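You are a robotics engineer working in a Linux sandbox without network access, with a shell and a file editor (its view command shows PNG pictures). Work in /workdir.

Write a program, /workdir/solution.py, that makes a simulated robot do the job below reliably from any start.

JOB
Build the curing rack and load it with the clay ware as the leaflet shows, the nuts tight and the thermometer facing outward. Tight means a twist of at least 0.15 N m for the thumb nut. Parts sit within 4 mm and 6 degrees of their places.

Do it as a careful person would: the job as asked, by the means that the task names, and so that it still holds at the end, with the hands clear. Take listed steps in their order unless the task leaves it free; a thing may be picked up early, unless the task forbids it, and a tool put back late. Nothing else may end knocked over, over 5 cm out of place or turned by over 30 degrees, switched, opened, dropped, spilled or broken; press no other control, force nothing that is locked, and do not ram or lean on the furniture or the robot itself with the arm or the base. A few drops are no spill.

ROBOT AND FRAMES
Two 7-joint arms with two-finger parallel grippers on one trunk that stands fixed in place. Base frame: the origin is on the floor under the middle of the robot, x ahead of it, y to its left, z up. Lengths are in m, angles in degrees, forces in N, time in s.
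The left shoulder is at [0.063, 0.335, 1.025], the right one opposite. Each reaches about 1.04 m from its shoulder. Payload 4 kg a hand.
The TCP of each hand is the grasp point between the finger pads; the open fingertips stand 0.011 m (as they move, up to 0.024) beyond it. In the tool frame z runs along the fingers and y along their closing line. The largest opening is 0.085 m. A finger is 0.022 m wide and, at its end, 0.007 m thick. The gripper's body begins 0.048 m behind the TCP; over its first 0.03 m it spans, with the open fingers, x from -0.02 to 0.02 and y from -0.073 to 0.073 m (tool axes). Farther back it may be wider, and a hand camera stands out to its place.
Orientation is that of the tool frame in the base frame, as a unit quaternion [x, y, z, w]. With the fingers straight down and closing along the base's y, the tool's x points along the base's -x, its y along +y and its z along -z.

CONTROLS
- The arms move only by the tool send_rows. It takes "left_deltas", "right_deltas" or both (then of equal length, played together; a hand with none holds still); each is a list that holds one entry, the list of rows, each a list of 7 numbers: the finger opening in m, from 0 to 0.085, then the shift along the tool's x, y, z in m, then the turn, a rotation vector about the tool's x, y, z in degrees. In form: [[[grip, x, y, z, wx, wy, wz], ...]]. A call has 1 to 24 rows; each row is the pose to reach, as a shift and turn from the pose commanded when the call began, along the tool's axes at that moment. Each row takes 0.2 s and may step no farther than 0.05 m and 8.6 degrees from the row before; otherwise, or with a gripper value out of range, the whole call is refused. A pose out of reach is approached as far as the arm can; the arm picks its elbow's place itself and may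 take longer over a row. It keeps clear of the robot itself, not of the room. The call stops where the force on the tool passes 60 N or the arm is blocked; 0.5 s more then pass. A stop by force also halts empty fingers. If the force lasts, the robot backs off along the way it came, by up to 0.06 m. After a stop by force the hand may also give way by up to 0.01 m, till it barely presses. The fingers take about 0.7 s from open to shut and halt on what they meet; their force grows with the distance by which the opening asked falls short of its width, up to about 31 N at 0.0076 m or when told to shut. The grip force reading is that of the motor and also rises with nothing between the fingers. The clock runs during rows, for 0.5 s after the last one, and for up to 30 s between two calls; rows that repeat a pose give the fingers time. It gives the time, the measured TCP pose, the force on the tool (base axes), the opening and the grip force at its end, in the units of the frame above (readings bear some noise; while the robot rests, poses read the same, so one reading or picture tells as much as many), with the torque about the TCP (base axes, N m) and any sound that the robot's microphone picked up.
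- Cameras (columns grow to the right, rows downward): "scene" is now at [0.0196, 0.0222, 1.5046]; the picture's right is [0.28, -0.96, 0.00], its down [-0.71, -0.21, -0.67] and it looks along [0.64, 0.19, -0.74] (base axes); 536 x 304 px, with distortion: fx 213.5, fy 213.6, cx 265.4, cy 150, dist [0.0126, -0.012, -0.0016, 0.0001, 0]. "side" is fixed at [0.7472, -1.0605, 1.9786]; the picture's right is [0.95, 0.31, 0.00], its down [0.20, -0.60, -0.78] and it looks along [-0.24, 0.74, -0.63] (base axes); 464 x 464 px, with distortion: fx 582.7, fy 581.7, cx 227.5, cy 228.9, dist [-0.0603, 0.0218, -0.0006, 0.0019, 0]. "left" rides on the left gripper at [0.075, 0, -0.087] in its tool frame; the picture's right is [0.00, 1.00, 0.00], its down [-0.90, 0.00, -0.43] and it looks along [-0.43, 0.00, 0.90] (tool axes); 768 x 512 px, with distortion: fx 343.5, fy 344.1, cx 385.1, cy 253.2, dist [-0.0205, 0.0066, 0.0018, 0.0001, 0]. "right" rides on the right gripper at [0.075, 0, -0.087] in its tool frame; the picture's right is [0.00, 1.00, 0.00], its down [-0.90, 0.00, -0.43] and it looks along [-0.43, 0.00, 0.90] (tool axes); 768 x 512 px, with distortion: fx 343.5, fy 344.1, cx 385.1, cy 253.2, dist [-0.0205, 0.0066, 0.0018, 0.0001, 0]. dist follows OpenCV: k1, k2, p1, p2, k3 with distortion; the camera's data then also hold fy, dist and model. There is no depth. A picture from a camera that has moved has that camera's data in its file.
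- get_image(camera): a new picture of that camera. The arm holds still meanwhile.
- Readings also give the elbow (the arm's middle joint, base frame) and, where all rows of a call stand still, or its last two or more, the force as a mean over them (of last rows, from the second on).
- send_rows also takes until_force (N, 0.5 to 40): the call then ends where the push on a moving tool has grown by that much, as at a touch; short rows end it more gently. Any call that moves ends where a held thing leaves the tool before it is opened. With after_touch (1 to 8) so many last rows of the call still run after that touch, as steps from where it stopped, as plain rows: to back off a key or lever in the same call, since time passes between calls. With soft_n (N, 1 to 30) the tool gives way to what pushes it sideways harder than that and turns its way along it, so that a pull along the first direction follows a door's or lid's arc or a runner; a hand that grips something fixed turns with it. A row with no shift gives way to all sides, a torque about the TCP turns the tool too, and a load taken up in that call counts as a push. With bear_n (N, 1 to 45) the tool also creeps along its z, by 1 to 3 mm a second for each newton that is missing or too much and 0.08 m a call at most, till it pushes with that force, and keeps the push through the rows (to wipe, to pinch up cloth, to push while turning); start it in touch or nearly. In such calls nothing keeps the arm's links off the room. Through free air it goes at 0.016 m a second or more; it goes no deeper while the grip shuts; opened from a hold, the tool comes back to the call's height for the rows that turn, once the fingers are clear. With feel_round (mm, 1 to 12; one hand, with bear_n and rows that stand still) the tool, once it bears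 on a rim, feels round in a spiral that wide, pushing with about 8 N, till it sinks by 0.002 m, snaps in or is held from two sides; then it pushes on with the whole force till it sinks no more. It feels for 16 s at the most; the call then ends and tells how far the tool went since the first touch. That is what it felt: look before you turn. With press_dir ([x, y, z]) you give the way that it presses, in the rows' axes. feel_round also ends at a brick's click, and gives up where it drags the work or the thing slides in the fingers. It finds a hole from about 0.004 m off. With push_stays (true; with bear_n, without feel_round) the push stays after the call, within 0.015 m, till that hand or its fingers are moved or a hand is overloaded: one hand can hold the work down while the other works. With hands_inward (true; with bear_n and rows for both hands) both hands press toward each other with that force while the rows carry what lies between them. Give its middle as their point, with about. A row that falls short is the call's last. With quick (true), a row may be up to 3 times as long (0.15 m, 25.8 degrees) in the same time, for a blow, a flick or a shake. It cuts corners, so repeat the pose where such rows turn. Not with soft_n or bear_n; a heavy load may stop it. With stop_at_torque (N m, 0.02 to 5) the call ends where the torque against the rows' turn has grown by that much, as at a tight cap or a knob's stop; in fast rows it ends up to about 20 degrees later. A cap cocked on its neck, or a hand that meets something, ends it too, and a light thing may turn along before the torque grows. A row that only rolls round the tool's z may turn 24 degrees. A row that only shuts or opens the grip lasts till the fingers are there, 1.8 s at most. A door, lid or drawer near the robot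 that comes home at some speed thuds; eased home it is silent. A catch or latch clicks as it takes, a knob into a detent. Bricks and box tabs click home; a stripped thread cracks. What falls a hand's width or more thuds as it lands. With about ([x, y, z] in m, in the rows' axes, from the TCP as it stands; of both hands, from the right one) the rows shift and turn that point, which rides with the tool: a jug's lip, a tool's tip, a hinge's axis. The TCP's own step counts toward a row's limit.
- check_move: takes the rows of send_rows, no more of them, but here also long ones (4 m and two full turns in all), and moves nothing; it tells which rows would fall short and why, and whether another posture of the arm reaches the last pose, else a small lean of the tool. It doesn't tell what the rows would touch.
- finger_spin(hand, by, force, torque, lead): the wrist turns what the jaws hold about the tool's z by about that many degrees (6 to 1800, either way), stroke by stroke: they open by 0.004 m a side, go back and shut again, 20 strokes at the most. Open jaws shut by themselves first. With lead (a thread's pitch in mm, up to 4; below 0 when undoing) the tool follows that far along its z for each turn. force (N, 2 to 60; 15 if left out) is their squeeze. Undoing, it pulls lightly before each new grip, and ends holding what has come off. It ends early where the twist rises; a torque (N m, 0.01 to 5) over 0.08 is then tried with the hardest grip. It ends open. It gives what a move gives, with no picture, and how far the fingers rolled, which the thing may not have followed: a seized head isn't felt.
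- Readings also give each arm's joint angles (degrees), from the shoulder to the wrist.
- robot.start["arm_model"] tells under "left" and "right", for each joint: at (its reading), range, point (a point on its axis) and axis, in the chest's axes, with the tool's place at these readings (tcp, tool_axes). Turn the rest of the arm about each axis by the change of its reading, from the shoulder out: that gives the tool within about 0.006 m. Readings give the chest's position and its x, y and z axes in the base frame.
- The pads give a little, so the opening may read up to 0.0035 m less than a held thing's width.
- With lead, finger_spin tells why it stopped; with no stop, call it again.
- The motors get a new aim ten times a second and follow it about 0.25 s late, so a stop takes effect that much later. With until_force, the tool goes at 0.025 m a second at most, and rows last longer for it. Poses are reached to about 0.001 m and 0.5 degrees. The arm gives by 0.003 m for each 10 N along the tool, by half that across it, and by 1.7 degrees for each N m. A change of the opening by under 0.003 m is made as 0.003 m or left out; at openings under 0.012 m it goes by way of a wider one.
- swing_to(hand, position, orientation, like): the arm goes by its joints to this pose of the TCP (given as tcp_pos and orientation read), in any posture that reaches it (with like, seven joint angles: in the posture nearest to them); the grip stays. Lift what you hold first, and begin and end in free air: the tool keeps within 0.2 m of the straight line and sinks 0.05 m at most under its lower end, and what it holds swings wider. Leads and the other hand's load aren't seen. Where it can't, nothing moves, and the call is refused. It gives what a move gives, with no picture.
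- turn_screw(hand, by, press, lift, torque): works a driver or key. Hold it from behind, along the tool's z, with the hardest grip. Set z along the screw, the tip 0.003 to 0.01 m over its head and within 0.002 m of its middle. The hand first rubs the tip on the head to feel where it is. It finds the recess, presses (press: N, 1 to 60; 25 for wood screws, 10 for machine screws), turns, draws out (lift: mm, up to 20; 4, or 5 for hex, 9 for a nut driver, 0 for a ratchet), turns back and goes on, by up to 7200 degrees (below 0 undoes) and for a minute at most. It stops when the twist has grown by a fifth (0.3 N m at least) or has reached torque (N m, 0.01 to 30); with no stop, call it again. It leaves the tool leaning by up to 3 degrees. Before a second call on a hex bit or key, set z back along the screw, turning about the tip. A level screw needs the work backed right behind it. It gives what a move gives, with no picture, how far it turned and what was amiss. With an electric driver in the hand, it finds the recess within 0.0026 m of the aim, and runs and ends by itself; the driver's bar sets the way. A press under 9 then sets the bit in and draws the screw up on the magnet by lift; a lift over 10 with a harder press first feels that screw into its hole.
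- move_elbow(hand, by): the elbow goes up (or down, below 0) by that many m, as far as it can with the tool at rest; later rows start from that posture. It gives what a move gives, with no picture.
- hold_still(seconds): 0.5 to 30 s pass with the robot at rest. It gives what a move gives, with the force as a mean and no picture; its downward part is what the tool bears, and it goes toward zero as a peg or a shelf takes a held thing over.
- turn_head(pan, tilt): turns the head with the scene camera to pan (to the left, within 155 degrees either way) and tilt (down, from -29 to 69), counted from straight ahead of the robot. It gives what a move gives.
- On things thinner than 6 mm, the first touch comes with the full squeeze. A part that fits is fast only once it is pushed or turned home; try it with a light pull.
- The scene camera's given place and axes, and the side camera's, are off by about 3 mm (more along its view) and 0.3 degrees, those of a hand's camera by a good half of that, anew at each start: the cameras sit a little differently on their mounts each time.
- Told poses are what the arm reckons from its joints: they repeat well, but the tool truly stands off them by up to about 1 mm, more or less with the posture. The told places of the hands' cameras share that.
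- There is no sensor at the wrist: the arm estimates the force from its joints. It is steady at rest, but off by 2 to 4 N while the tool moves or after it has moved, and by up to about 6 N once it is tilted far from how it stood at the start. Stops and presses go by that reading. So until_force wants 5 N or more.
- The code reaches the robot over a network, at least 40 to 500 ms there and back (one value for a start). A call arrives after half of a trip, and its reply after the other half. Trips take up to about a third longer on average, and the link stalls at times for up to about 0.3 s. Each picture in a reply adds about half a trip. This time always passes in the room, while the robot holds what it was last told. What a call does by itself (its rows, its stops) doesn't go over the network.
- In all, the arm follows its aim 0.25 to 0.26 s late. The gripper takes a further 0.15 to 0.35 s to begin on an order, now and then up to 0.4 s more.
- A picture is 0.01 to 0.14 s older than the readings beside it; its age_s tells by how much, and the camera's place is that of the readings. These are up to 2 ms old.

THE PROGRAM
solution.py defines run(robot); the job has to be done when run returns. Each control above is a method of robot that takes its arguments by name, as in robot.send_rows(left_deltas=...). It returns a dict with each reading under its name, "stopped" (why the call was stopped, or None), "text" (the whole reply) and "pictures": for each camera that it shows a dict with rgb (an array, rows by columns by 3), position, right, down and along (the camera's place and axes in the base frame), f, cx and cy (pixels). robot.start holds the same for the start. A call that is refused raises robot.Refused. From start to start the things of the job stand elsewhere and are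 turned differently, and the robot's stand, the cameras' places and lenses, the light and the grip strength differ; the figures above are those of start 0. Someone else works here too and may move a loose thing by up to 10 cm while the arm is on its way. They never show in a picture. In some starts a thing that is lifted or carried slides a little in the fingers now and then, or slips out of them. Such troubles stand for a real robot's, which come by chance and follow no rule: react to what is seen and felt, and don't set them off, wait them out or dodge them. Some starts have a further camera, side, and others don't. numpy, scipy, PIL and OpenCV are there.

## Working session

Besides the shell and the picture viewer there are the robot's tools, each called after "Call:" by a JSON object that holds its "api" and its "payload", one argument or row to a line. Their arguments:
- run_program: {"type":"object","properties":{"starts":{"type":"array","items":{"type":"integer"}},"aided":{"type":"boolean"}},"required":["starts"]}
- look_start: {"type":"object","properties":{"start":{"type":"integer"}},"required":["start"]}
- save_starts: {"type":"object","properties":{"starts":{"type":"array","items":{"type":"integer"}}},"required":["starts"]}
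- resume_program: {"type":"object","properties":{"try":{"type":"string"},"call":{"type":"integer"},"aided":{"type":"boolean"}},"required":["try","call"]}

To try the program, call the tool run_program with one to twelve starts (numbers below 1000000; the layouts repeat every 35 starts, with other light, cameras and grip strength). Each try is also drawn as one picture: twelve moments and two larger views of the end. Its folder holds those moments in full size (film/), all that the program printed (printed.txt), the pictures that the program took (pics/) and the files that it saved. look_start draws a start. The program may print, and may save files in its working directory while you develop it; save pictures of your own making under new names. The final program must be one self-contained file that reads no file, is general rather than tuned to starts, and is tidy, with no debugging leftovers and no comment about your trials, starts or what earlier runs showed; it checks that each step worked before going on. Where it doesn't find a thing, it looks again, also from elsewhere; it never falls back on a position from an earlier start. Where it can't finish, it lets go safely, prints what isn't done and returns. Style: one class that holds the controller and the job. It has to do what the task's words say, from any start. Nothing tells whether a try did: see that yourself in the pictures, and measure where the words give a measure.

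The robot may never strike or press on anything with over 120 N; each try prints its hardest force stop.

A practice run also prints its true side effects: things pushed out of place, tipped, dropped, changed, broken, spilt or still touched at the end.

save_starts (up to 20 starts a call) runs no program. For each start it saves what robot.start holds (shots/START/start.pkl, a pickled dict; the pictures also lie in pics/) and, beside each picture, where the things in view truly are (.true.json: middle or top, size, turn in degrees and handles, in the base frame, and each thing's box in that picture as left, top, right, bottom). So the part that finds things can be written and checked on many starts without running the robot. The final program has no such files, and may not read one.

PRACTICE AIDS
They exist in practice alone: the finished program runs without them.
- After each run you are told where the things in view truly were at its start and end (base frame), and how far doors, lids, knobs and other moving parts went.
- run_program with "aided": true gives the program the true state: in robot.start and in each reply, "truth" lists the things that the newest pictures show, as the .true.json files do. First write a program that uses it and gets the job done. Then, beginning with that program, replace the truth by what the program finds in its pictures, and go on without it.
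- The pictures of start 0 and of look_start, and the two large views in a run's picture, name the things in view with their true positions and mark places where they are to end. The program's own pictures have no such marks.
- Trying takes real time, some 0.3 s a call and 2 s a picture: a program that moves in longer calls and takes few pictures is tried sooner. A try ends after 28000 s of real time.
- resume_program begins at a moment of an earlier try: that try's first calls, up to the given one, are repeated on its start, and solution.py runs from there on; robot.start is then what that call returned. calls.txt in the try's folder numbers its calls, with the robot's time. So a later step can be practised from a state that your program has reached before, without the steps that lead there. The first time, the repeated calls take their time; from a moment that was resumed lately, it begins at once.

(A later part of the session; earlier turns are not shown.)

```bash
cd /workdir && ls -la --time-style=full-iso runs | grep 049 | cut -c40-; ls runs/049_start165/pics | grep png | tr '\n' ' ' | sed 's/.png//g; s/_left/L/g; s/_right/R/g' | cut -c1-900; echo; grep "get_image" runs/049_start165/calls.txt | awk '{printf "%s@%s ",$1,$2}' | cut -c1-1300; cmp solution.py /tmp/clean_v13.py
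```

```text
2-31 10:28:31.453094421 +0000 049_start165
2-31 10:10:35.109049022 +0000 049_start166
2-31 10:08:57.393044901 +0000 049_start168
2-31 10:12:59.505055113 +0000 049_start169
000L 000R 000_scene 000_side 005_scene 010L 015L 020L 029R 034R 037R 040R 043R 048R 050R 052R 057R 060R 065R 069R 074R 076R 081R 084R 089R 092R 094R 1003R 1006R 1010R 1012R 1014R 1018R 1020R 1024R 1027R 1029R 1033R 1035R 1037R 1041R 1043R 1048R 104R 1051R 1053R 1057R 1059R 1061R 1065R 1067R 1071R 1075R 1079R 1082R 1085R 1087R 1092R 1094R 1096R 1098R 109R 1100R 1105R 1109R 1116L 112R 114R 117R 125L 129L 131L 144L 156R 164L 169L 171L 179R 182R 184R 189R 195L 197L 199L 206R 212R 215R 217R 222R 224R 228R 231R 238L 243L 247L 250L 255L 262L 264L 266L 271L 273L 277L 280L 290L 294L 297L 304R 307R 310R 312R 314R 322L 329R 332R 334R 340R 346R 349R 354R 357R 359R 364R 371R 374R 376R 398R 406R 408R 410R 437R 440R 447L 450L 455L 460L 462L 464L 466L 470L 473L 477L 481L 486L 491L 493L 495L 497L 507L 510L 512L 516L 520L 523L 528L 530L 533L 535L 539L 544R 547R 552R 554R 556R 558R 565R 571R 577R 583R 594R

3@16.9 7@24.5 11@32.4 15@37.8 22@50.3 26@55.9 28@72.8 31@77.2 33@79.2 37@86.9 39@89.1 41@91.1 45@97.6 47@101.5 51@110.7 54@115.6 58@123.1 60@125.2 64@132.3 66@137.5 70@147.2 73@151.6 75@153.3 83@172.1 87@182.6 89@188.1 91@194.2 93@199.8 100@218.8 103@223.4 105@225.2 116@249.3 127@273.4 134@290.8 138@302.3 140@306.7 147@325.2 150@329.9 152@331.8 156@338.2 161@352.4 163@357.4 165@361.8 171@379.3 177@390.1 180@394.7 182@396.6 186@404.2 188@406.2 192@413.3 194@418.6 201@434.4 205@441.2 209@450.4 212@455.2 216@465.7 223@477.0 225@479.1 227@480.9 231@490.8 233@496.5 237@506.4 240@511.1 249@533.8 253@540.5 255@554.1 262@574.3 265@581.7 267@585.1 269@589.6 271@601.2 278@619.2 285@640.0 288@645.1 290@646.7 295@659.0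 301@673.4 304@680.5 308@691.9 311@696.7 313@698.4 318@713.3 325@725.7 327@727.8 329@729.6 351@758.3 358@770.6 360@772.7 362@774.7 388@811.7 391@819.4 398@834.0 401@838.9 405@848.9 410@858.8 412@860.9 414@862.6 416@864.6 420@873.9 423@881.1 427@891.8 430@896.7 435@909.5 440@919.0 442@921.1 444@923.0 446@925.0 456@943.0 458@947.8 460@950.9 464@965.0 468@977.0 471@982.1 476@994.1 478@996.2 480@998.1 482@999.8 486@1007.6 491@1022.4 494@1026.7 499@1040.4 501@1042.5 503@1044.4 505@1046.4 511@1061.9 517@1077.3 523@1092.2 529@1107.0 539@1130.2 549@1153.4 558@1174.5 567@1196.1 576@1218
```

View /workdir/runs/049_start165/film.png

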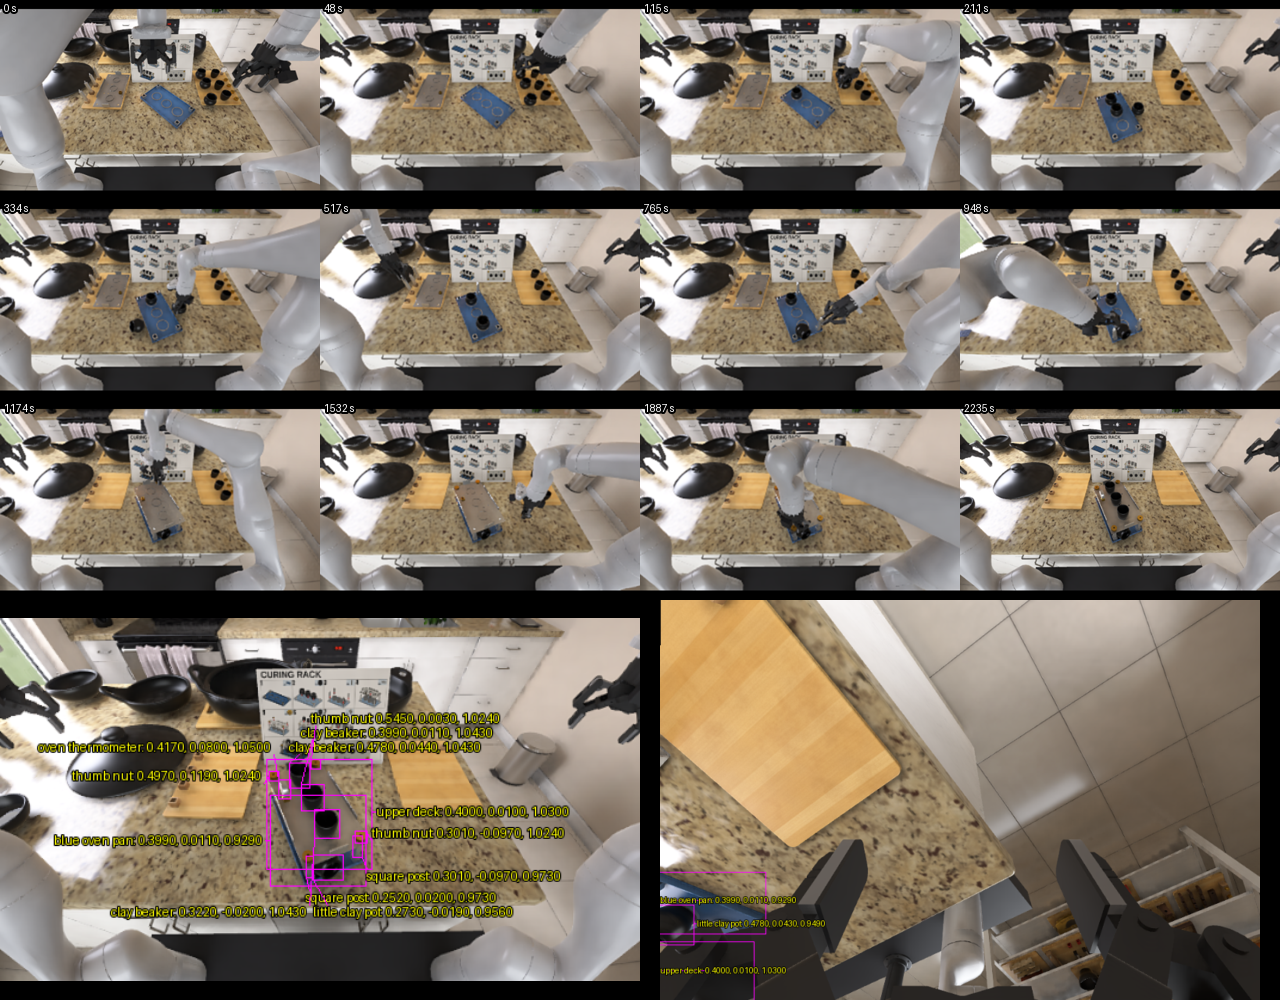

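```bash
cd /workdir && for d in runs/041_start11{2,4,5,7} runs/047_start1* runs/049_start1*; do echo "== $d"; cut -c1-140 $d/printed.txt | sort | uniq -c; done; cmp solution.py runs/049_start169/solution.py && echo "solution.py is the one last run"
```

```text
== runs/041_start112
== runs/041_start114
      1 not done: a post can't be fitted; still to be fitted: pot, post, post, post, post, deck, nut, nut, nut, nut, beaker, beaker, beaker, thermom
      3 trying again: no hand can bring the post to its seat
      1 trying again: the post is not in the fingers as it should be
== runs/041_start115
== runs/041_start117
== runs/047_start156
      1 not done: a deck can't be fitted; still to be fitted: deck, nut, nut, nut, nut, beaker, beaker, beaker, thermometer
== runs/047_start158
== runs/047_start161
== runs/047_start163
== runs/049_start165
      1 trying again: the left arm doesn't reach its goal
      1 trying again: the nut is not in the fingers as it should be
      1 trying again: the post is not in the fingers as it should be
      1 trying again: the pot is not in the fingers as it should be
      1 trying again: the rack was not where it was expected
== runs/049_start166
== runs/049_start168
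== runs/049_start169
      1 trying again: the nut is not in the fingers as it should be
      2 trying again: the pot is not in the fingers as it should be
      1 trying again: the rack was not where it was expected
solution.py is the one last run
```

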